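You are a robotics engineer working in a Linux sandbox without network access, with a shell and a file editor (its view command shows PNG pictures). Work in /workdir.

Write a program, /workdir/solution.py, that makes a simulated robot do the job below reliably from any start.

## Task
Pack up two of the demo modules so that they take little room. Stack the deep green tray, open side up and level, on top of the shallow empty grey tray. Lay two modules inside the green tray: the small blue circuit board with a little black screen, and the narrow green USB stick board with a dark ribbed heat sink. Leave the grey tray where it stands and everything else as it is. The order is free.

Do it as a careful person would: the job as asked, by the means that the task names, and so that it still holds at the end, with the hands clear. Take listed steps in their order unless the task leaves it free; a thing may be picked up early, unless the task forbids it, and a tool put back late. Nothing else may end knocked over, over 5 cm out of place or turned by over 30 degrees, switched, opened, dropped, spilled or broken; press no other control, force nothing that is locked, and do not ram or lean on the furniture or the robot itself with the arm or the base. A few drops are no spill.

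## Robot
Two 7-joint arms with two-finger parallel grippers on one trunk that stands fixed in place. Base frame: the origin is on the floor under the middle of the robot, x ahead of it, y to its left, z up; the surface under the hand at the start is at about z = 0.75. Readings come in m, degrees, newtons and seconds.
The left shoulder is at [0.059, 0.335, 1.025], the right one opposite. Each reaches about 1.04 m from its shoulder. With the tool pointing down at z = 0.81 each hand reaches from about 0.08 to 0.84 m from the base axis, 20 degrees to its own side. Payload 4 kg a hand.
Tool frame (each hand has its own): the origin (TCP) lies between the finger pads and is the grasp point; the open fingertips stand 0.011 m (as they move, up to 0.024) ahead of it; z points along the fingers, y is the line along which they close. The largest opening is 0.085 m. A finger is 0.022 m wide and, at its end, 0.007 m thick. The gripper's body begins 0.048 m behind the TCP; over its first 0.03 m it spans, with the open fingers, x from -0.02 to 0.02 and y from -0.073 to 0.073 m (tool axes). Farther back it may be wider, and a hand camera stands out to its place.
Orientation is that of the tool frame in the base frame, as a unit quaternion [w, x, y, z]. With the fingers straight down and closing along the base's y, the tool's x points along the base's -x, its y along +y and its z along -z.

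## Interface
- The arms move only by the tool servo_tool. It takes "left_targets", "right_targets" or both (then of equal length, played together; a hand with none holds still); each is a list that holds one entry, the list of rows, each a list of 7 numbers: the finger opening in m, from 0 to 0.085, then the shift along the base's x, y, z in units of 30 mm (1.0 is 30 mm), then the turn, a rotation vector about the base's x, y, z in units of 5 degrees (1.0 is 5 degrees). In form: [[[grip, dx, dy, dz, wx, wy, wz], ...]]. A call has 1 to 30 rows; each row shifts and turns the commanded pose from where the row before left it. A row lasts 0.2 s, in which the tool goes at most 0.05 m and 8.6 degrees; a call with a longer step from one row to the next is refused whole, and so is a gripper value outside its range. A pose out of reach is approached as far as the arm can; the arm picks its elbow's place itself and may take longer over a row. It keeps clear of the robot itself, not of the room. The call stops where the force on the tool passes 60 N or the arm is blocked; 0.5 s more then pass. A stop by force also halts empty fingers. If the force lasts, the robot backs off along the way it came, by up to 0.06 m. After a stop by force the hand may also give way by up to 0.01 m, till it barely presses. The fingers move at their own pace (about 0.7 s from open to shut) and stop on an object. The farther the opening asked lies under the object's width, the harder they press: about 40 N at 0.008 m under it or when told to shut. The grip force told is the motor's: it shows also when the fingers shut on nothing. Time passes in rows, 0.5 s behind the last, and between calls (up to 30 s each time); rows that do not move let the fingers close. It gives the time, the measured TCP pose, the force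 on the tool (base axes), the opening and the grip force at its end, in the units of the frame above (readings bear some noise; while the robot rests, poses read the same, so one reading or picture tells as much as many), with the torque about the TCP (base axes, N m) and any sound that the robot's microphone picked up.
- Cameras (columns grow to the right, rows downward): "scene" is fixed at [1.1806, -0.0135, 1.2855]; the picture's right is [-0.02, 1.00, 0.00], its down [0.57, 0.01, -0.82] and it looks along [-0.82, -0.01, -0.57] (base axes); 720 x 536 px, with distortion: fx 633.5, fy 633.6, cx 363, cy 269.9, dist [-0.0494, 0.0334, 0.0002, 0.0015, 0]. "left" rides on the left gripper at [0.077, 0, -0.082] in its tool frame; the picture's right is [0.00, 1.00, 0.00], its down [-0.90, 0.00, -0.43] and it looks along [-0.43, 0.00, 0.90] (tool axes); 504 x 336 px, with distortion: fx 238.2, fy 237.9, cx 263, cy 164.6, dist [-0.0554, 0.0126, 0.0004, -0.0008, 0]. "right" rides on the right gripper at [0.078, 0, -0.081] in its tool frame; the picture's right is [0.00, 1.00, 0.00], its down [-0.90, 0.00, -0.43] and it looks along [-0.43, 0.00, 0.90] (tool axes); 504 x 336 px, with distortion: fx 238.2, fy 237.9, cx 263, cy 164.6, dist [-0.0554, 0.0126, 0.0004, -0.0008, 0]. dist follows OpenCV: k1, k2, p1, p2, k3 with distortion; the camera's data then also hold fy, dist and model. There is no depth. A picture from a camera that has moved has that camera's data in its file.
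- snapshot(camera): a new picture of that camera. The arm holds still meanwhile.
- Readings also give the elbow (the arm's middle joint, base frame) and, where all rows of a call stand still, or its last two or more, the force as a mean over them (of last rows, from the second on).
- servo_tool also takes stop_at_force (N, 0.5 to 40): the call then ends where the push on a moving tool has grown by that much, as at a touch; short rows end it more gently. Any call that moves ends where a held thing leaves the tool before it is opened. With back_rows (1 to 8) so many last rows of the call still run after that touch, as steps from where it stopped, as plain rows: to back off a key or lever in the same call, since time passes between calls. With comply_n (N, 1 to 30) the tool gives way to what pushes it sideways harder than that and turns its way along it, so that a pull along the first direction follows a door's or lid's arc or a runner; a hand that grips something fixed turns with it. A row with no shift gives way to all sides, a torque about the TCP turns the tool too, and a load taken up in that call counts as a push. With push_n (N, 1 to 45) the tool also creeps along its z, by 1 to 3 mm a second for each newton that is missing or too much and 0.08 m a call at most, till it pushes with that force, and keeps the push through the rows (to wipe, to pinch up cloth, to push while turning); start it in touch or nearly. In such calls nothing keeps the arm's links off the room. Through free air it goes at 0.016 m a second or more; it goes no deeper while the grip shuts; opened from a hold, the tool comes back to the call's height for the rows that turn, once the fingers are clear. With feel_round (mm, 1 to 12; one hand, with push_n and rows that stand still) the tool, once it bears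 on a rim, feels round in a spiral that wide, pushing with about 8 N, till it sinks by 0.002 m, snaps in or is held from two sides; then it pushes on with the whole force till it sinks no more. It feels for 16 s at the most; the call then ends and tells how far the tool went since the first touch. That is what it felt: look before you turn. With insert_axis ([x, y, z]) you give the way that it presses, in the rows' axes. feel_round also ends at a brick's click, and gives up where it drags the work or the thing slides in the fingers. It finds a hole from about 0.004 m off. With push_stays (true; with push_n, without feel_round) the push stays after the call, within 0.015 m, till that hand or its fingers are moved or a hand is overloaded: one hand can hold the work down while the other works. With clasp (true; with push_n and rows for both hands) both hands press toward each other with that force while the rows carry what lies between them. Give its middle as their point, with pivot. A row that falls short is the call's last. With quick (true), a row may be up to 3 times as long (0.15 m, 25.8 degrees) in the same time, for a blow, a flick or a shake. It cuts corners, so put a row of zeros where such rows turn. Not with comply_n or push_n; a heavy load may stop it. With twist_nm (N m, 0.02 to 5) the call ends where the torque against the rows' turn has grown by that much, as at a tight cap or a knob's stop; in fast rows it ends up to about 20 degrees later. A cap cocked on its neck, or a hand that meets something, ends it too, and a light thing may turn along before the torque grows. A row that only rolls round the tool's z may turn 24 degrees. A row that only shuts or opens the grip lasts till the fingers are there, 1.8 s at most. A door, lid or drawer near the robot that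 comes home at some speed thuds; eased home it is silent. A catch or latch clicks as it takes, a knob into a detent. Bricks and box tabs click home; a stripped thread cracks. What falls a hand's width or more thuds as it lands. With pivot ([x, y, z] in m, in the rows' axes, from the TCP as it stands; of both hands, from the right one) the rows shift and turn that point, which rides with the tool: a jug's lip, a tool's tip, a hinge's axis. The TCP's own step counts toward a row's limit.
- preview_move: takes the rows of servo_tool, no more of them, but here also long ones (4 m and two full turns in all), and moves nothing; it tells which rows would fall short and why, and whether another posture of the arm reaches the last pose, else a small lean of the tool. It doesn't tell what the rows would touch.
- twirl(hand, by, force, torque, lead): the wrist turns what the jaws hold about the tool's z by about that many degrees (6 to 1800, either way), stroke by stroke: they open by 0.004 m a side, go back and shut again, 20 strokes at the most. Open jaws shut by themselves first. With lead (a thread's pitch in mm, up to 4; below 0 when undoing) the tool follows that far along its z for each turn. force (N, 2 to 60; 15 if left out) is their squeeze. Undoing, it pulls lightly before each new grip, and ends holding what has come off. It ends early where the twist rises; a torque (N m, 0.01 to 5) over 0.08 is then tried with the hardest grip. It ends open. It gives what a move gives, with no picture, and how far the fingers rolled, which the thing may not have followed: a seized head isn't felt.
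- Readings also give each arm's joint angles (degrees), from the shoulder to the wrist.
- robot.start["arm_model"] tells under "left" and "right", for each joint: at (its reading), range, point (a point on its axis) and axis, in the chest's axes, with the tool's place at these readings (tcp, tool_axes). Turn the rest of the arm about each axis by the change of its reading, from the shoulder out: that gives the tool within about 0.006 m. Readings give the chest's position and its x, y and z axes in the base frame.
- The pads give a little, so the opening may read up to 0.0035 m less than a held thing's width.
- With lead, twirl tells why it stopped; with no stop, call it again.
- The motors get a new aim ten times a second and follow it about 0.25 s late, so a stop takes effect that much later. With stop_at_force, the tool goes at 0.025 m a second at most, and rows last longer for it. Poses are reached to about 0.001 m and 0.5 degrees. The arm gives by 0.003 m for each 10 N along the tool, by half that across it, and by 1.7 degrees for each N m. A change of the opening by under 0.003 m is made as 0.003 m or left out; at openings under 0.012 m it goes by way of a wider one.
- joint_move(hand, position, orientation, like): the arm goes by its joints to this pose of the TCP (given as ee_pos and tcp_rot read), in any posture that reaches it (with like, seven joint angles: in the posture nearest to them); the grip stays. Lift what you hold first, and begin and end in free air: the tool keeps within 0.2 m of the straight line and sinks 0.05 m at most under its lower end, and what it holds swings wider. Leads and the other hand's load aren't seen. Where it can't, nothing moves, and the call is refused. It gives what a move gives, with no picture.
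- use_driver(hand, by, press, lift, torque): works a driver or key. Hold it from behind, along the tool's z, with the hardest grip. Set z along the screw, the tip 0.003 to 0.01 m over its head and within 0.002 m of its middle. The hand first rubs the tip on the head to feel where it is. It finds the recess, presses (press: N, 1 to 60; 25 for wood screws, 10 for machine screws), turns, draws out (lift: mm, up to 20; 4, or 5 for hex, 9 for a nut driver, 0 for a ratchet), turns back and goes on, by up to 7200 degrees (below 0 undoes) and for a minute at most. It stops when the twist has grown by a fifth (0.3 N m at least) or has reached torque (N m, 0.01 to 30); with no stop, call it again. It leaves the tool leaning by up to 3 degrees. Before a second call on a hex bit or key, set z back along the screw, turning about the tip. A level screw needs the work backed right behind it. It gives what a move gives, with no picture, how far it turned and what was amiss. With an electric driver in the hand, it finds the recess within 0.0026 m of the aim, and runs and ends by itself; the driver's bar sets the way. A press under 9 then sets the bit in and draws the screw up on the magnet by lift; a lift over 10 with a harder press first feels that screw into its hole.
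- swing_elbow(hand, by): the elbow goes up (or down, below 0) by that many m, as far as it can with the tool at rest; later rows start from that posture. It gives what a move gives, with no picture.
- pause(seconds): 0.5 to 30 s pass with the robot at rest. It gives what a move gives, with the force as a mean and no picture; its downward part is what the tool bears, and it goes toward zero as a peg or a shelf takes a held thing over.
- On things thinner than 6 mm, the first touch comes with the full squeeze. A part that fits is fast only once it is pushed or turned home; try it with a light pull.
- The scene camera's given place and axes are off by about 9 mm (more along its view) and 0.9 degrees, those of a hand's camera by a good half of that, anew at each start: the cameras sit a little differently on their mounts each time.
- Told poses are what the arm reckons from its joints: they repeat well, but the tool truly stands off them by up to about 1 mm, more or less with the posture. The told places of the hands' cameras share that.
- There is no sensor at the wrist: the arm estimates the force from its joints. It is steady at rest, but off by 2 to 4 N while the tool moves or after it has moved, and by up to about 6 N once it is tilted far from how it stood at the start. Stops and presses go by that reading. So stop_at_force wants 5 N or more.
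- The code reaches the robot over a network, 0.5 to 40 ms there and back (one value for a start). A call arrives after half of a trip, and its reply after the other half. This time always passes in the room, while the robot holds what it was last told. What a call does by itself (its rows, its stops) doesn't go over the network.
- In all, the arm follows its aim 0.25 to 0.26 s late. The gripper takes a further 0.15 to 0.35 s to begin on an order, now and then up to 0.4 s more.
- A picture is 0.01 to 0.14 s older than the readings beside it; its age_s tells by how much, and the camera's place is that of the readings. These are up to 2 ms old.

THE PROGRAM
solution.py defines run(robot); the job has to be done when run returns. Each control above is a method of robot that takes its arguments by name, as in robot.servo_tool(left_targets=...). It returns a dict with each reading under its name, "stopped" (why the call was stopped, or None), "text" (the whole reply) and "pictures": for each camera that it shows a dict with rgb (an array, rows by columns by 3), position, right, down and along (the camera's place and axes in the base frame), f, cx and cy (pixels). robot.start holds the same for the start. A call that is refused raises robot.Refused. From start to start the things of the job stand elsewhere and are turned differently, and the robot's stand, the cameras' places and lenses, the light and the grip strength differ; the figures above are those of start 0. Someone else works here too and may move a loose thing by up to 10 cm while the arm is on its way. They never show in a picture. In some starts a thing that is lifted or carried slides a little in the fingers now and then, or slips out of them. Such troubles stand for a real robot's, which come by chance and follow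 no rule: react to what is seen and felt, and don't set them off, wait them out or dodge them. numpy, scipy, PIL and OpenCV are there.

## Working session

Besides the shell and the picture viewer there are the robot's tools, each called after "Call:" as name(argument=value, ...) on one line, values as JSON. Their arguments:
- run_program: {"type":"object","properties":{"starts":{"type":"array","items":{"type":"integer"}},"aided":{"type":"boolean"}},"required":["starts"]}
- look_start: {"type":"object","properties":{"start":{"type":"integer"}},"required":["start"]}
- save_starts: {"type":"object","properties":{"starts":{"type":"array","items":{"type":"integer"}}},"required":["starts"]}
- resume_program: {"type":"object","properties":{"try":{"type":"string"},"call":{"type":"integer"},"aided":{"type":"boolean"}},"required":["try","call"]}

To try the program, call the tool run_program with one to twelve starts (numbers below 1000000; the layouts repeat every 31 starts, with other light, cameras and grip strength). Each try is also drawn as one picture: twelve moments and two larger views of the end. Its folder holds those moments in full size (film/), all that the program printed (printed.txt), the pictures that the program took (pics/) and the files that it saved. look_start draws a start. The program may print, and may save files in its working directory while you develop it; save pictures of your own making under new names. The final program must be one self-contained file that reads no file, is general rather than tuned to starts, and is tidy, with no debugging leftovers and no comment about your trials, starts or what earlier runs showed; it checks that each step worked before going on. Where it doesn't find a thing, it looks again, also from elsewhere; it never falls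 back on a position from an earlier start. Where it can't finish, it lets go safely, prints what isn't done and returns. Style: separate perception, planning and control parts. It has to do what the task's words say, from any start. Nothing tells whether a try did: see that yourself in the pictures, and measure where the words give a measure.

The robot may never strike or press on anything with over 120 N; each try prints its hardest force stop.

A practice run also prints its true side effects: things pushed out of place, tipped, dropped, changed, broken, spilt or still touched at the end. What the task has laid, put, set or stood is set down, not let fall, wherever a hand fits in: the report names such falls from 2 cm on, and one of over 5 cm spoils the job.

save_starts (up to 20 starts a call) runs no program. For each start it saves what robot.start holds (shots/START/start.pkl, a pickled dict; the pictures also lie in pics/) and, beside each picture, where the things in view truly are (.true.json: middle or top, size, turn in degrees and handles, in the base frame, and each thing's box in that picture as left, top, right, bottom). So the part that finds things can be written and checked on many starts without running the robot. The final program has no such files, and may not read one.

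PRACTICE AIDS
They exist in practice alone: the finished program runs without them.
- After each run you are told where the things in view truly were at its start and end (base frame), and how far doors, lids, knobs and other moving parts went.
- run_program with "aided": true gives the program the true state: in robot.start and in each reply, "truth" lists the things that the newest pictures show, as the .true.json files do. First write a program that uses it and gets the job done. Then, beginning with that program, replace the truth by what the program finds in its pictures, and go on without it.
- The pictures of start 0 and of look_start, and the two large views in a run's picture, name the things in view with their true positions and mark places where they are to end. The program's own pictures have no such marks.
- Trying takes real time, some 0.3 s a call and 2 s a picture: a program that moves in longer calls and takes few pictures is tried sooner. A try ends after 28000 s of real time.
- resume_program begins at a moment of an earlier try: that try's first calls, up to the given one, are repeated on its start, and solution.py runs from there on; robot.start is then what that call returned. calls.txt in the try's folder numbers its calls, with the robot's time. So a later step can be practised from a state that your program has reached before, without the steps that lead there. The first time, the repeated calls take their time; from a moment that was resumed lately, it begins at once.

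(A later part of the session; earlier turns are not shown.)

```bash
cd /workdir; ls; wc -l src/*; cat runs/012_start21/log.txt; ls runs/012_start21 runs/012_start21/film
```

```text
data
dev
pics
runs
shots
solution.py
src
start0
   90 src/a_base.py
  101 src/b_things.py
  315 src/c_percep.py
   87 src/d_stereo.py
  320 src/e_plan.py
  121 src/f_control.py
  436 src/g_job.py
 1470 total
  2  11.6  inspect green (721 35 764)
  4  16.1  calibrate 2 True (-1 -2 -3) 
  6  18.8    measure 1 green q0.96 s1.00 (705 21 764) y46 l0 E(1 0 0)0 T0
 16  24.7    measure 6 green q0.96 s1.00 (704 21 764) y46 l0 E(0 0 0)0 T0
 16  24.7    measure 6 board q0.93 s0.92 (901 127 758) y81 l0 E(-1 -1 -1)0 T0
 16  24.7    measure 6 stick q0.75 s0.76 (720 256 758) y90 l0 E(1 -2 0)-0 T90
 16  24.7 TRANSFER board
 16  24.7  inspect board (901 127 758)
 18  31.8    measure 1 board q0.96 s0.96 (903 128 758) y81 l0 E(1 0 -1)0 T0
 28  37.5    measure 6 board q0.95 s0.97 (903 128 758) y81 l0 E(1 0 -1)-0 T0
 28  37.5  grip left (899 129 778) h351 t30 w66 o85 sk0 gap20 
 31  41.9    fit confirm board q0.95 s0.95 d0 (903 128 758) y81 l0 E(1 0 -1)-0 T0
 33  43.4    fit confirm board q0.94 s0.94 d1 (902 127 758) y81 l0 E(0 -1 -1)0 T0
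 35  46.3   lowered 1.0 F[-0.9, -0.7, 2.0] 
 36  46.3    fit confirm board q0.90 s0.94 d1 (903 128 758) y81 l0 E(1 -0 -1)-0 T0
 38  48.2   fingers 56 -> 65.5 
 39  48.2    fit close board q0.87 s0.90 d0 (903 128 758) y81 l0 E(1 -0 -1)0 T0
 39  48.2  route 2 level 37 to (720 6 780) h-44 t30 
 41  50.5    fit bring board q0.88 s0.90 d1 (902 128 795) y81 l0 E(1 1 0)-0 T0
 41  50.5    fit bringF board q0.83 s0.88 d5 (903 128 796) y82 l12 E(2 1 1)1 T0
 41  50.5    fit bring green q0.00 s0.00 d0 (704 21 764) y46 l0 E(0 0 0)0 T0
 41  50.5  route 2 level 37 to (720 5 780) h-44 t30 
 43  55.3    fit bring board q0.94 s0.90 d0 (723 3 795) y46 l0 E(0 0 -1)0 T0
 43  55.3    fit bringF board q0.92 s0.88 d5 (724 2 796) y47 l8 E(1 -1 -0)1 T0
 43  55.3    fit bring green q0.95 s0.34 d1 (704 21 764) y46 l0 E(-0 -0 0)0 T0
 46  59.1   lowered 4.8 F[-0.3, -0.1, 4.2] 
 49  61.9   fingers 77 -> 77.3 
 50  63.5  inspect green (704 21 764)
 52  64.8    measure 1 green q0.96 s0.89 (704 21 764) y46 l0 E(0 0 0)-0 T0
 62  70.8    measure 6 green q0.96 s0.89 (704 21 764) y46 l0 E(0 0 0)-0 T0
 62  70.8    measure 6 board q0.96 s0.97 (723 4 760) y46 l0 E(0 1 0)-0 T0
 62  70.8    measure 6 stick q0.73 s0.77 (720 256 758) y90 l0 E(1 -2 0)-0 T90
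 62  70.8    measure 6 stick q0.73 s0.77 (720 256 758) y90 l0 E(1 -2 0)-0 T90
 62  70.8 TRANSFER stick
 62  70.8  inspect stick (720 256 758)
 64  77.8    measure 1 stick q0.95 s0.83 (720 260 758) y90 l0 E(1 2 0)0 T90
 74  83.3    measure 6 stick q0.94 s0.85 (720 260 758) y90 l0 E(1 2 0)0 T90
 74  83.3  grip left (720 241 777) h270 t0 w26 o44 sk0 gap20 
 77  89.5    fit confirm stick q-0.77 s0.81 d9 (717 252 759) y91 l0 E(-47 19 1)-32 T90
 77  89.5 PRINT Setback: the USB stick board is not where it was.
 77  89.5  inspect green (704 21 764)
 80  93.2    measure 1 green q0.96 s0.89 (704 21 764) y46 l0 E(0 0 0)-0 T0
 90  98.9    measure 6 green q0.96 s0.89 (704 21 764) y46 l0 E(0 0 0)0 T0
 90  98.9    measure 6 board q0.96 s0.96 (723 4 760) y46 l0 E(0 1 0)-0 T0
 90  98.9    measure 6 stick q0.77 s0.73 (784 221 758) y128 l0 E(-0 -2 0)1 T90
 90  98.9 TRANSFER stick
 90  98.9  inspect stick (784 221 758)
 92 106.2    measure 1 stick q0.96 s0.84 (785 225 758) y128 l0 E(1 2 0)1 T90
102 111.7    measure 6 stick q0.95 s0.85 (784 225 758) y128 l0 E(0 2 0)1 T90
102 111.7  grip left (794 212 779) h308 t10 w26 o44 sk0 gap20 
105 116.8    fit confirm stick q0.94 s0.81 d2 (785 223 758) y127 l0 E(1 -0 0)0 T90
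107 118.1    fit confirm stick q0.94 s0.79 d0 (785 223 758) y128 l0 E(1 -0 0)1 T90
109 121.0   lowered 1.2 F[-0.5, -1.5, 1.7] 
110 121.0    fit confirm stick q0.92 s0.78 d1 (785 223 758) y127 l0 E(1 -0 0)0 T90
112 123.6   fingers 16 -> 24.4 
113 123.6    fit close stick q0.92 s0.70 d0 (785 223 758) y127 l0 E(1 -0 -1)-1 T90
113 123.6  route 2 level 37 to (704 58 781) h46 t10 
115 126.4    fit bring stick q0.92 s0.70 d1 (785 224 795) y127 l0 E(1 -0 0)-1 T90
115 126.4    fit bringF stick q0.94 s0.71 d6 (783 226 791) y127 l1 E(-1 2 -4)-1 T90
115 126.4    fit bring green q0.93 s0.10 d6 (708 21 764) y47 l0 E(4 0 0)1 T0
115 126.4  route 2 level 40 to (704 58 781) h47 t10 
116 132.1    reply stopped in row 20 (left hand): the held thing left the tool; the commanded pose is now the measured one ['stopped in row 20 (left hand): the held thing left the tool; the commanded pose is now the measured one']
118 133.5   fingers 16 -> 16.3 
120 135.3   fingers 37 -> 37.3 
121 136.6 PRINT Setback: the USB stick board slipped out of the fingers.
121 136.6  inspect green (704 21 764)
123 139.1    measure 1 green q0.91 s0.89 (705 21 760) y46 l1 E(1 0 -4)0 T0
133 144.7    measure 6 green q0.90 s0.89 (704 21 764) y46 l0 E(0 0 0)0 T0
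133 144.7    measure 6 board q0.96 s0.96 (723 4 760) y46 l0 E(0 1 0)-0 T0
133 144.7 TRANSFER stick
133 144.7  inspect stick (698 63 760)
145 157.2  inspect stick (698 173 760)
157 167.9  inspect stick (698 -47 760)
169 178.8  inspect stick (588 63 760)
181 190.9    measure 6 stick q0.85 s0.84 (703 82 760) y-168 l0 E(4 2 -13)-3 T71
181 190.9    measure 6 stick q0.63 s0.71 (694 96 761) y13 l129 E(-5 16 -12)178 T71
181 190.9  inspect stick (808 63 760)
204 239.7  calibrate 2 True (1 4 5) 
210 251.6  inspect stick (766 -692 759)
222 263.5  inspect stick (744 -759 759)
248 325.7 PRINT Setback: the USB stick board is nowhere to be seen.
248 325.7  inspect green (704 21 764)
250 333.1    measure 1 green q0.90 s0.89 (703 22 760) y46 l1 E(-1 1 -4)0 T0
260 339.1    measure 6 green q0.90 s0.89 (703 22 760) y46 l1 E(-1 1 -4)0 T0
260 339.1    measure 6 board q0.95 s0.97 (722 4 756) y46 l0 E(-1 1 -4)-0 T0
260 339.1 TRANSFER green
260 339.1  inspect grey (743 -304 756)
262 351.7    measure 1 grey q0.90 s1.00 (755 -301 756) y23 l0 E(-0 1 0)0 T0
272 357.8    measure 6 grey q0.89 s1.00 (754 -301 756) y23 l0 E(-1 1 0)0 T0
272 357.8  grip right (652 -31 777) h316 t0 w3 o25 sk0 gap16 
275 364.3    fit confirm green q0.89 s0.78 d1 (703 21 760) y46 l1 E(-1 0 -4)0 T0
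277 365.5    fit confirm green q0.88 s0.68 d1 (702 21 760) y46 l1 E(-2 0 -4)0 T0
279 369.0   lowered -0.3 F[1.7, -0.3, 0.6] 
280 369.0    fit confirm green q0.87 s0.40 d1 (701 22 760) y47 l1 E(-3 1 -4)1 T0
282 371.2   fingers 0 -> 2.1 
283 371.2    fit close green q0.81 s0.41 d1 (702 22 760) y47 l1 E(-3 1 -4)1 T0
283 371.2  route 2 level 65 to (686 -331 793) h-67 t1 
285 373.0    fit bring green q0.83 s0.40 d2 (703 22 831) y46 l1 E(-2 1 -3)0 T0
285 373.0    fit bringF green q0.91 s0.58 d116 (686 1 789) y51 l60 E(-19 -20 -45)5 T0
285 373.0    fit bring grey q0.00 s0.00 d0 (754 -301 756) y23 l0 E(-1 1 -0)0 T0
285 373.0  route 2 level 32 to (707 -311 896) h-73 t1 
287 378.2    fit bring green q0.72 s0.66 d6 (752 -301 858) y25 l60 E(-28 -10 -45)9 T2
287 378.2    fit bringF green q0.71 s0.58 d28 (744 -301 869) y22 l64 E(-36 -10 -34)6 T2
287 378.2    fit bring grey q0.00 s0.00 d0 (754 -301 756) y23 l0 E(-1 1 -0)0 T0
290 381.9   lowered -0.7 F[1.5, -1.1, -0.4] 
293 384.6   fingers 22 -> 22.1 
293 384.6  inspect green (756 -300 838)
295 387.7    measure 1 green q0.83 s0.87 (779 -291 764) y9 l0 E(-1 2 -12)-0 T0
295 387.7    measure 1 green q0.84 s0.88 (780 -292 771) y9 l2 E(0 1 -5)-0 T0
305 393.8    measure 6 green q0.87 s0.89 (780 -292 771) y9 l1 E(0 1 -5)-0 T0
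305 393.8    measure 6 board q0.95 s0.97 (782 -317 767) y7 l0 E(1 1 -5)-1 T0
305 393.8    measure 6 stick q0.92 s0.88 (776 -259 768) y148 l180 E(1 1 -4)-180 T90
305 393.8    measure 6 stick q0.79 s0.86 (815 -283 764) y-31 l153 E(40 -23 -8)1 T90
305 393.8    measure 6 stick q0.77 s0.69 (811 -279 761) y-26 l75 E(36 -19 -11)6 T90
305 393.8 TRANSFER green
305 393.8  grip right (708 -303 790) h279 t0 w3 o25 sk0 gap4 
308 408.9    fit confirm green q0.96 s0.71 d1 (780 -292 771) y9 l1 E(-0 1 -5)-0 T0
310 410.1    fit confirm green q0.96 s0.63 d1 (779 -292 771) y9 l1 E(-1 1 -5)-0 T0
312 413.6   lowered 0.2 F[0.8, -0.2, 1.2] 
313 413.6    fit confirm green q0.96 s0.38 d1 (779 -291 771) y9 l1 E(-1 2 -5)-0 T0
315 415.7   fingers 0 -> 2.1 
316 415.7    fit close green q0.96 s0.37 d2 (780 -291 771) y9 l1 E(-2 2 -5)0 T0
316 415.7  route 2 level 32 to (687 -331 795) h-67 t1 
318 417.0    fit bring green q0.96 s0.36 d1 (779 -291 798) y9 l1 E(-2 2 -4)0 T0
318 417.0    fit bringF green q0.96 s0.38 d18 (780 -292 789) y9 l5 E(-1 1 -13)0 T0
318 417.0    fit bring grey q0.00 s0.00 d0 (754 -301 756) y23 l0 E(-1 1 -0)0 T0
318 417.0  route 2 level 32 to (687 -330 795) h-68 t1 
320 419.8    fit bring green q0.96 s0.37 d4 (757 -301 797) y22 l1 E(-2 1 -5)0 T1
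320 419.8    fit bringF green q0.96 s0.38 d4 (757 -301 795) y22 l1 E(-2 1 -7)0 T1
320 419.8    fit bring grey q0.00 s0.00 d0 (754 -301 756) y23 l0 E(-1 1 -0)0 T0
323 423.4   lowered -0.2 F[0.8, 0.2, -1.1] 
326 426.1   fingers 22 -> 22.1 
327 427.6  inspect green (756 -299 775)
329 430.4    measure 1 green q0.97 s0.75 (756 -303 771) y23 l1 E(-0 1 -5)0 T0
339 436.9    measure 6 green q0.97 s0.77 (756 -303 772) y23 l1 E(-0 1 -4)-0 T0
339 436.9    measure 6 board q0.95 s0.97 (763 -326 768) y22 l0 E(0 1 -4)-0 T0
339 436.9    measure 6 stick q0.92 s0.88 (742 -273 768) y163 l180 E(-1 1 -4)-179 T90
340 443.0 PRINT Done: both modules lie in the green tray, which stands on the grey tray.
340 443.0 END pics 147
runs/012_start21:
calls.txt
film
film.png
log.pkl
log.txt
pics
printed.txt
solution.py

runs/012_start21/film:
00_0s.png
01_25s.png
02_43s.png
03_67s.png
04_94s.png
05_123s.png
06_162s.png
07_197s.png
08_243s.png
09_312s.png
10_370s.png
11_443s.png
```

```bash
cd /workdir; cat src/g_job.py src/f_control.py
```

```text
# ======================================================================================
# The job: what is known of the table, and the steps with their checks
# ======================================================================================

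ROUNDS = 18
FINGER_SIGHT = np.array([0.0, 0.0, fingertip(WIDEST)]) - CAMERA_AT


class Stuck(Setback):
    """A step can't be done as things stand; the other steps come first."""


class Table:
    """Where the things of the job were last seen, and the tops of whatever else stands about."""

    def __init__(self):
        self.poses = {}
        self.lost = {}
        self.clutter = np.zeros((0, 3))

    def load(self, thing):
        """A thing and what goes along with it."""
        return [thing] + [module for module in MODULES if thing is GREEN and self.is_laid(module)]

    def note(self, thing, pose):
        change = pose @ inverse(self.poses.get(thing, pose))
        self.poses.update({one: change @ self.poses.get(one, pose) for one in self.load(thing)})

    def lose(self, module):
        self.lost[module] = module.middle(self.poses.pop(module)) * [1, 1, 0] + UP * (TABLE + 0.01)

    def floors_at(self, thing, place):
        """The heights that a thing may rest on at a place."""
        if thing is GREEN:
            return [TABLE, TABLE + GREY.size[2]]
        if thing in MODULES and GREEN in self.poses:
            floor = carry(self.poses[GREEN], UP * GREEN_FLOOR)[2]
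            if np.abs(carry(inverse(self.poses[GREEN]), [*place[:2], floor])).max() < GREEN.size[0] / 2:
                return [floor]
        return [TABLE]

    def unobstructed(self, view, thing):
        """A view without the things that may lie on top of this one."""
        above = THINGS[THINGS.index(thing) + 1:] if thing.is_tray else ()
        return view.without([other.outline(self.poses[other]) for other in above if other in self.poses])

    def bodies(self, *left_out):
        return np.concatenate([np.zeros((0, 3))] + [body_points(thing, pose) for thing, pose in self.poses.items()
                                                    if thing not in left_out])

    def obstacles(self, *left_out):
        return np.concatenate([pillars(self.unexplained(self.clutter)), self.bodies(*left_out)])

    def unexplained(self, points):
        """The points that are neither in nor over a thing of the job."""
        for thing, pose in self.poses.items():
            column = np.add(thing.hull, [0, 0, 0, 0, -0.01, 0.01])
            points = points[depth_outside(points, pose, [column]) > 0.008]
        return points

    def add_survey(self, points, middle):
        kept = np.linalg.norm(self.clutter[:, :2] - middle[:2], axis=1) > 0.08
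        self.clutter = self.unexplained(np.concatenate([self.clutter[kept], points]))

    def is_possible(self, thing, pose, points):
        """Whether a thing can be there: not inside another, and if it lies oddly, where something stands up."""
        if not TABLE - 0.012 < thing.bottom(pose) < TABLE + 0.06:
            return False
        if thing.is_tray:
            return pose[2, 2] > 0.8
        usual = pose[2, 2] > 0.999 and thing.bottom(pose) < self.floors_at(thing, thing.middle(pose))[0] + 0.002
        stands_up = np.sum(depth_outside(points, pose, [thing.hull]) < 0.005) >= 20
        return (usual or stands_up) and gap(self.bodies(thing), pose, [thing.hull]) > -0.007

    def is_laid(self, module):
        """Whether a module lies down in the green tray."""
        if module not in self.poses or GREEN not in self.poses:
            return False
        outline = module.outline(inverse(self.poses[GREEN]) @ self.poses[module])
        return np.abs(outline[:, :2]).max() < GREEN.size[0] / 2 + 0.003 and outline[:, 2].max() < GREEN.size[2] + 0.004

    def is_stacked(self):
        """Whether the green tray stands level and well centred on the grey one."""
        if GREEN not in self.poses or GREY not in self.poses:
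            return False
        pose = inverse(self.poses[GREY]) @ self.poses[GREEN]
        return (np.hypot(*pose[:2, 3]) < 0.012 and abs(pose[2, 3] - GREY.size[2]) < 0.006
                and pose[2, 2] > np.cos(np.radians(3)))

    def undone(self):
        return [module for module in MODULES if not self.is_laid(module)] + ([] if self.is_stacked() else [GREEN])

    def destination(self, thing):
        """The spots where a thing may be set down, and the points that it must keep off there."""
        if thing is GREEN:
            return list(spots_on_tray(self.poses[GREY])), self.obstacles(GREY, *self.load(GREEN))
        return list(spots_in_tray(self.poses[GREEN], thing)), self.obstacles(thing)


class Search:
    """Finds the things with the cameras and keeps the table's record up to date."""

    def __init__(self, robot, table):
        self.robot, self.table = robot, table
        self.arms = {side: Arm(robot, side) for side in ("left", "right")}
        self.scene = Camera(robot.start["pictures"]["scene"])
        self.first_views = {side: arm.camera.view(robot.start["pictures"][side], arm.opening)
                            for side, arm in self.arms.items()}
        self.first_views["scene"] = self.scene.view(robot.start["pictures"]["scene"])

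    def rest(self, but=None):
        for arm in self.arms.values():
            if arm.side != but:
                arm.rest()

    def use(self, side):
        """Get one arm ready for work and the other out of its way."""
        self.rest(but=side)
        if not self.arms[side].camera.calibrated:
            self.calibrate(self.arms[side])
        return self.arms[side]

    def calibrate(self, arm):
        """Hold the open fingers against bright table to learn how the camera sits."""
        views = [self.first_views[arm.side]]
        spot = brightest_ground(views[0], arm.reach.shoulder + [0.5, -arm.reach.shoulder[1] / 3, 0])
        for swivel in (0, 35, -35, 70, -70):
            arm.travel(arm.reach.watching(spot, 0.22, FINGER_SIGHT, swivel))
            views.append(arm.look())
            arm.camera.calibrate(views)
            if arm.camera.calibrated:
                return
        arm.camera.calibrated = True

    def overviews(self):
        """Fresh views of the whole table: from the room's camera, then from both hands held high."""
        self.rest()
        yield self.scene.view(self.robot.snapshot(camera="scene")["pictures"]["scene"])
        for (distance, tilt), side, angle in itertools.product(((0.45, 30), (0.62, 42)), self.arms, (-35, 0, 35)):
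            arm = self.use(side)
            heading = angle * np.sign(arm.reach.shoulder[1])
            arm.travel(Stance(arm.reach.shoulder + distance * flat(heading) + UP * 0.05, heading, tilt))
            yield arm.look()

    def leads(self, thing):
        """Places where a thing may be, the likeliest first."""
        if thing in self.table.poses:
            yield thing.middle(self.table.poses[thing])
        elif thing in self.table.lost:
            yield self.table.lost[thing]
            yield from (self.table.lost[thing] + 0.11 * flat(angle) for angle in (90, 270, 180, 0))
        else:
            sightings = [one for view in self.first_views.values() for one in detect(view, thing)]
            yield from (thing.middle(one.pose) for one in sorted(sightings, key=lambda one: -one.quality)[:3])
        for view in self.overviews():
            sightings = detect(view, thing, TABLE, LIES[:2] if thing in self.table.lost else LIES[:1])
            possible = [one for one in sightings if gap(self.table.bodies(thing), one.pose, [thing.hull]) > -0.007]
            yield from (thing.middle(one.pose) for one in possible[:2])

    def recognise(self, views, thing, points, around):
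        """The pose of a thing in some close views, or None if it isn't clearly there."""
        table = self.table
        views = [table.unobstructed(view, thing) for view in views]
        found = []

        def consider(guesses):
            for guess in [one for one in guesses if table.is_possible(thing, one.pose, points)][:3]:
                sighting = measure(views, thing, guess.pose, table.floors_at)
                if sighting.sure and table.is_possible(thing, sighting.pose, points):
                    found.append(sighting)
            return any(sighting.quality > 0.85 for sighting in found)

        if thing in table.poses:
            sighting = measure(views, thing, table.poses[thing], table.floors_at)
            if sighting.quality > 0.6 and sighting.share > 0.35 and table.is_possible(thing, sighting.pose, points):
                if sighting.sure or thing.shift(sighting.pose, table.poses[thing]) < 0.012:
                    found.append(sighting)
        if not (consider([]) or consider(detect(views[0], thing, table.floors_at(thing, around)[0]))):
            if thing in table.lost and len(points):
                others = table.bodies(thing)
                apart = spatial.KDTree(others[:, :2]).query(points[:, :2])[0] > 0.006
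                consider(detect_tumbled(views[0], thing, points[apart], around, table.floors_at))
        return max(found, key=lambda one: one.quality).pose if found else None

    def inspect(self, thing, point):
        """Look closely at a place and note what stands there. Gives views and raised points if the thing does."""
        arm = self.use(min(self.arms.values(),
                           key=lambda one: np.linalg.norm(one.reach.shoulder - point) + 0.08 * one.resting).side)
        arm.travel(arm.reach.watching(point))
        views = [arm.look()]
        pose = self.recognise(views, thing, np.zeros((0, 3)), point)
        if pose is None and thing not in self.table.lost:
            return None
        if pose is not None:
            self.table.note(thing, pose)
            if np.linalg.norm((thing.middle(pose) - point)[:2]) > 0.03:
                point = thing.middle(pose)
                arm.travel(arm.reach.watching(point))
                views = [arm.look()]
        for stance in survey_ring(arm.stance):
            arm.move(stance)
            views.append(arm.look())
        points = raised_points(views, point)
        self.table.add_survey(points, point)
        measured = self.recognise(views, thing, points, point)
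        if measured is None and pose is not None:
            raise Setback(f"the {thing.name} changed while it was being looked at")
        if measured is not None:
            self.table.note(thing, measured)
            return views, points
        return None

    def locate(self, thing):
        """Find a thing, looking wherever it may be. Gives the close views of it and the raised points."""
        tried = []
        for point in self.leads(thing):
            within_reach = min(np.linalg.norm(arm.reach.shoulder - point) for arm in self.arms.values()) < 1.1
            if within_reach and all(np.linalg.norm((point - other)[:2]) > 0.05 for other in tried):
                tried.append(point)
                seen = self.inspect(thing, point)
                if seen:
                    return seen
        raise Stuck(f"the {thing.name} is nowhere to be seen")

    def take_stock(self):
        """Look at the green tray: where it stands and which modules are in it."""
        views, points = self.locate(GREEN)
        for module in MODULES:
            pose = self.recognise(views, module, points, GREEN.middle(self.table.poses[GREEN]))
            if pose is not None:
                self.table.note(module, pose)
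            elif self.table.is_laid(module):
                self.table.lose(module)


class Handling:
    """One try at putting a module in the green tray, or the green tray on the grey one."""

    def __init__(self, arm, table, thing, grip, failed_grips):
        self.arm, self.table, self.thing, self.grip, self.failed_grips = arm, table, thing, grip, failed_grips
        self.support = GREY if thing is GREEN else GREEN
        self.held, self.held_opening, self.trail = None, None, []

    @property
    def pose(self):
        return self.table.poses[self.thing]

    def fit(self, view, thing, freedom=RESTING):
        return fit([self.table.unobstructed(view, thing)], thing, self.table.poses[thing], freedom)

    def bad_grip(self, why):
        self.failed_grips.append(self.grip)
        return Setback(why)

    def move_in(self, *stops, step):
        try:
            self.arm.move(*stops, step=step)
        except Setback as setback:
            raise self.bad_grip(str(setback)) from setback

    def confirm(self, tolerance):
        """Check that the thing is still where it was, and keep the grip aimed at it."""
        seen = self.fit(self.arm.look(), self.thing)
        if seen.quality < 0.5 or self.thing.shift(self.pose, seen.pose) > tolerance:
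            raise Setback(f"the {self.thing.name} is not where it was")
        self.grip = replace(self.grip, stance=self.grip.stance.following(self.pose, seen.pose))
        self.table.note(self.thing, seen.pose)

    def approach(self):
        """Bring the open fingers down round the thing, looking on the way."""
        arm = self.arm
        arm.rise()
        arm.opening_asked = self.grip.opening
        self.move_in(self.grip.stance.at_height(max(TABLE + 0.11, self.grip.stance.position[2] + HOVER)), step=FAST)
        for height in (HOVER, self.thing.size[2] + 0.01):
            self.move_in(self.grip.stance.moved(UP * height), step=CAREFUL)
            self.confirm(0.012)
        self.move_in(self.grip.stance.at_height(arm.stance.position[2]), step=CAREFUL)
        if arm.lower(self.grip.stance) > 0.003:
            raise self.bad_grip(f"the hand touched something on its way to the {self.thing.name}")
        self.confirm(0.008)

    def close(self):
        """Shut the fingers and check that they hold the thing."""
        arm, grip = self.arm, self.grip
        arm.set_fingers(max(0.0, grip.width - 0.010))
        if not max(0.001, grip.width - 0.006) < arm.opening < grip.width + 0.008:
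            raise self.bad_grip(f"the fingers didn't close well on the {self.thing.name}")
        self.table.note(self.thing, grip.squared(self.pose))
        seen = self.fit(arm.look(), self.thing)
        if seen.quality > 0.5:
            self.table.note(self.thing, seen.pose)
        self.held, self.held_opening, self.trail = inverse(arm.aim) @ self.pose, arm.opening, [arm.stance]

    def is_holding(self):
        return self.held is not None and self.arm.opening > max(0.0008, self.held_opening - 0.0065)

    def bring(self, stops):
        """Carry the thing, then see how it sits in the fingers and whether its support has stayed put."""
        arm, table = self.arm, self.table
        try:
            arm.move(*stops, step=CAREFUL)
            self.trail += stops
        except Setback as setback:
            arm.set_fingers(arm.opening_asked)
            if self.is_holding() and "left the tool" not in str(setback):
                raise self.bad_grip(str(setback)) from setback
        finally:
            table.note(self.thing, arm.aim @ self.held)
        if not self.is_holding():
            raise Setback(f"the {self.thing.name} slipped out of the fingers")
        view = arm.look()
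        seen = plainest(self.thing, self.fit(view, self.thing), self.fit(view, self.thing, FREE))
        if seen.quality > 0.6:
            table.note(self.thing, seen.pose)
            self.held = inverse(arm.aim) @ seen.pose
        seen = self.fit(view, self.support)
        if seen.share > 0.5 and seen.quality < 0.55:
            raise Setback(f"the {self.support.name} is not where it was")
        if seen.share > 0.5 and seen.sure and self.support.shift(seen.pose, table.poses[self.support]) > 0.005:
            table.note(self.support, seen.pose)

    def deliver(self):
        """Lift the thing, carry it over its spot and set it down there, planning anew after each look."""
        arm, table, thing = self.arm, self.table, self.thing
        for leg in range(6):
            landing = plan_landing(arm.reach, arm.stance, thing, self.held, self.grip.width,
                                   *table.destination(thing))[1]
            if landing is None:
                break
            if leg > 0 and thing.shift(landing.at_height(arm.aim[2, 3]).pose @ self.held, self.pose) < 0.015:
                arm.move(landing.at_height(arm.aim[2, 3]), step=CAREFUL)
                return self.set_down(landing)
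            route = plan_route(arm.reach, arm.stance, landing, thing, self.held, self.grip.width,
                               table.obstacles(*table.load(thing)))
            if route is None:
                break
            self.bring(route[:1] if leg == 0 else route)
        raise self.bad_grip(f"there is no clear way for the {thing.name}")

    def set_down(self, stance):
        """Lower the thing until it bears on what is under it, and ease off."""
        arm = self.arm
        arm.move(stance.at_height(min(arm.aim[2, 3], stance.position[2] + 0.01)), step=CAREFUL / 2)
        arm.lower(stance.moved(-UP * (0.002 if self.thing.is_tray else 0.004)))
        self.table.note(self.thing, arm.measured() @ self.held)
        arm.move(arm.stance.moved(UP * 0.002))
        if not self.is_holding():
            raise Setback(f"the {self.thing.name} slipped out of the fingers")

    def put_back(self):
        """Return what is still held to where it came from; failing that, lower it where it is."""
        try:
            self.arm.move(self.arm.stance, *self.trail[:0:-1], step=CAREFUL)
            self.set_down(self.trail[0])
        except Setback:
            if self.is_holding():
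                self.arm.lower(self.arm.stance.at_height(self.trail[0].position[2]))

    def run(self):
        self.approach()
        try:
            self.close()
            self.deliver()
        except Setback:
            if self.is_holding():
                self.put_back()
            if not self.thing.is_tray:
                self.table.lose(self.thing)
            raise
        finally:
            self.arm.set_fingers(release_opening(self.grip.width) if self.held is not None else self.grip.opening)
            self.arm.rise()


class Job:
    def __init__(self, robot):
        self.table = Table()
        self.search = Search(robot, self.table)
        self.failed_grips = []

    def transfer(self, thing):
        """Put a module in the green tray, or the green tray on the grey one."""
        table, search = self.table, self.search
        if thing is not GREEN:
            search.locate(thing)
            if table.is_laid(thing):
                return
        elif GREY not in table.poses or np.linalg.norm((table.poses[GREY] - table.poses[GREEN])[:2, 3]) > 0.11:
            search.locate(GREY)
        grip = plan_grip([arm.reach for arm in search.arms.values()], thing, table.poses[thing],
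                         table.obstacles(thing), *table.destination(thing), self.failed_grips)
        if grip is None:
            raise Stuck(f"no hand can get at the {thing.name}")
        Handling(search.use(grip.reach.side), table, thing, grip, self.failed_grips).run()

    def work(self):
        """Take stock and do the next step, until nothing is left or nothing more can be tried."""
        times_stuck = dict.fromkeys(THINGS, 0)
        for count in range(ROUNDS + 1):
            thing = GREEN
            try:
                if count == 0:
                    self.search.rest()
                self.search.take_stock()
                hopeful = [one for one in self.table.undone() if times_stuck[one] < 3]
                if not hopeful or count == ROUNDS:
                    return
                thing = min(hopeful, key=times_stuck.get)
                self.transfer(thing)
            except Setback as setback:
                print(f"Setback: {setback}.")
                times_stuck[thing] += isinstance(setback, Stuck)
                if times_stuck[GREEN] > 3:
                    return

    def finish(self):
        """Take both hands out of the way and tell how the job stands."""
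        for arm in self.search.arms.values():
            try:
                arm.rest()
            except Setback as setback:
                print(f"The {arm.side} hand didn't get back to rest: {setback}.")
        undone = self.table.undone()
        for thing in undone:
            print(f"Not done: the {thing.name} is not {'on the grey' if thing is GREEN else 'in the green'} tray.")
        if not undone:
            print("Done: both modules lie in the green tray, which stands on the grey tray.")


def run(robot):
    job = Job(robot)
    job.work()
    job.finish()


# ======================================================================================
# Control: moving one arm and its fingers
# ======================================================================================

FAST, CAREFUL, GENTLE = 0.035, 0.018, 0.004
TOUCH = 7.0
FELL_SHORT = "the arm fell short"


class Setback(Exception):
    """A step didn't work out; the job looks again and goes on from what it finds."""


class Arm:
    """One arm with its hand camera. It keeps track of the pose that it was last told to hold."""

    def __init__(self, robot, side):
        self.robot, self.side, self.reading = robot, side, robot.start
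        model = robot.start["arm_model"][side]
        self.reach = Reach(side, np.add(model["point"][1], robot.start["chest position"]))
        self.roll_sense = np.sign(np.dot(model["axis"][6], UP))
        self.camera = Camera(robot.start["pictures"][side])
        self.aim, self.opening_asked, self.resting = self.measured(), WIDEST, False
        self.easy_posture = None

    def measured(self):
        w, x, y, z = self.reading[f"{self.side}_tcp_rot"]
        return frame(self.reading[f"{self.side}_ee_pos"], Rotation.from_quat([x, y, z, w]).as_matrix())

    @property
    def stance(self):
        return stance_of(self.aim[:3, 3], self.aim[:3, :3])

    @property
    def opening(self):
        return self.reading[f"{self.side}_opening"]

    def play(self, poses, **guard):
        """Run through poses, one a row. Gives the reason if the arm stopped or fell short, else None."""
        self.resting = False
        for first in range(0, len(poses), 30):
            rows, before = [], self.aim
            for pose in poses[first:first + 30]:
                spin = Rotation.from_matrix(pose[:3, :3] @ before[:3, :3].T).as_rotvec(degrees=True)
                rows.append([self.opening_asked, *((pose - before)[:3, 3] / 0.03).tolist(), *(spin / 5).tolist()])
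                before = pose
            self.reading = self.robot.servo_tool(**{f"{self.side}_targets": [rows]}, **guard)
            self.aim = before
            reason = self.reading["stopped"]
            if not reason and np.linalg.norm((self.measured() - self.aim)[:3, 3]) > 0.006:
                reason = FELL_SHORT
            if reason:
                self.aim = self.measured()
                return reason
        return None

    def move(self, *stops, step=FAST):
        """Go through stances in free air."""
        path, start = [], self.stance
        roll = self.roll_sense * self.reading[f"{self.side}_joint angles"][6]
        swivel = roll + wrap(self.reach.swivel(start) - roll)
        for stop in stops:
            path += self.reach.between(start, stop, step, swivel)
            path.append(path[-1])
            start, swivel = stop, None
        reason = self.play([stance.pose for stance in path])
        if reason:
            raise Setback(reason)

    def lower(self, stance):
        """Go down to a stance, stopping at a touch. Gives how much too high the hand ended."""
        path = self.reach.between(self.stance, stance, GENTLE)
        self.play([one.pose for one in path], stop_at_force=TOUCH)
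        return self.measured()[2, 3] - stance.position[2]

    def set_fingers(self, opening):
        self.opening_asked = float(opening)
        self.play([self.aim])
        self.play([self.aim])

    def rise(self):
        """Lift the hand straight up until it is clear of all that lies on the table."""
        if self.aim[2, 3] < TABLE + 0.11:
            self.move(self.stance.at_height(TABLE + 0.11), step=CAREFUL)

    def travel(self, stance):
        """Go somewhere with an empty, wide open hand."""
        self.rise()
        self.opening_asked = WIDEST
        try:
            self.move(stance)
        except Setback as setback:
            if str(setback) != FELL_SHORT or self.easy_posture is None:
                raise
            self.unwind()
            self.move(stance)
        if self.opening < WIDEST - 0.001:
            self.set_fingers(WIDEST)

    def unwind(self):
        """Get out of a posture that has a joint at its end, by way of the resting place."""
        self.play([self.stance.moved(UP * 0.02 * count).pose for count in range(1, 5)])
        rest = self.reach.rest()
        x, y, z, w = Rotation.from_matrix(rest.axes).as_quat().tolist()
        try:
            self.reading = self.robot.joint_move(hand=self.side, position=rest.position.tolist(),
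                                                 orientation=[w, x, y, z], like=self.easy_posture)
        except self.robot.Refused as refusal:
            raise Setback(str(refusal)) from refusal
        self.aim = self.measured()

    def rest(self):
        if not self.resting:
            self.travel(self.reach.rest())
            self.resting = True
            self.easy_posture = self.easy_posture or list(self.reading[f"{self.side}_joint angles"])

    def look(self):
        return self.camera.view(self.robot.snapshot(camera=self.side)["pictures"][self.side], self.opening)
```

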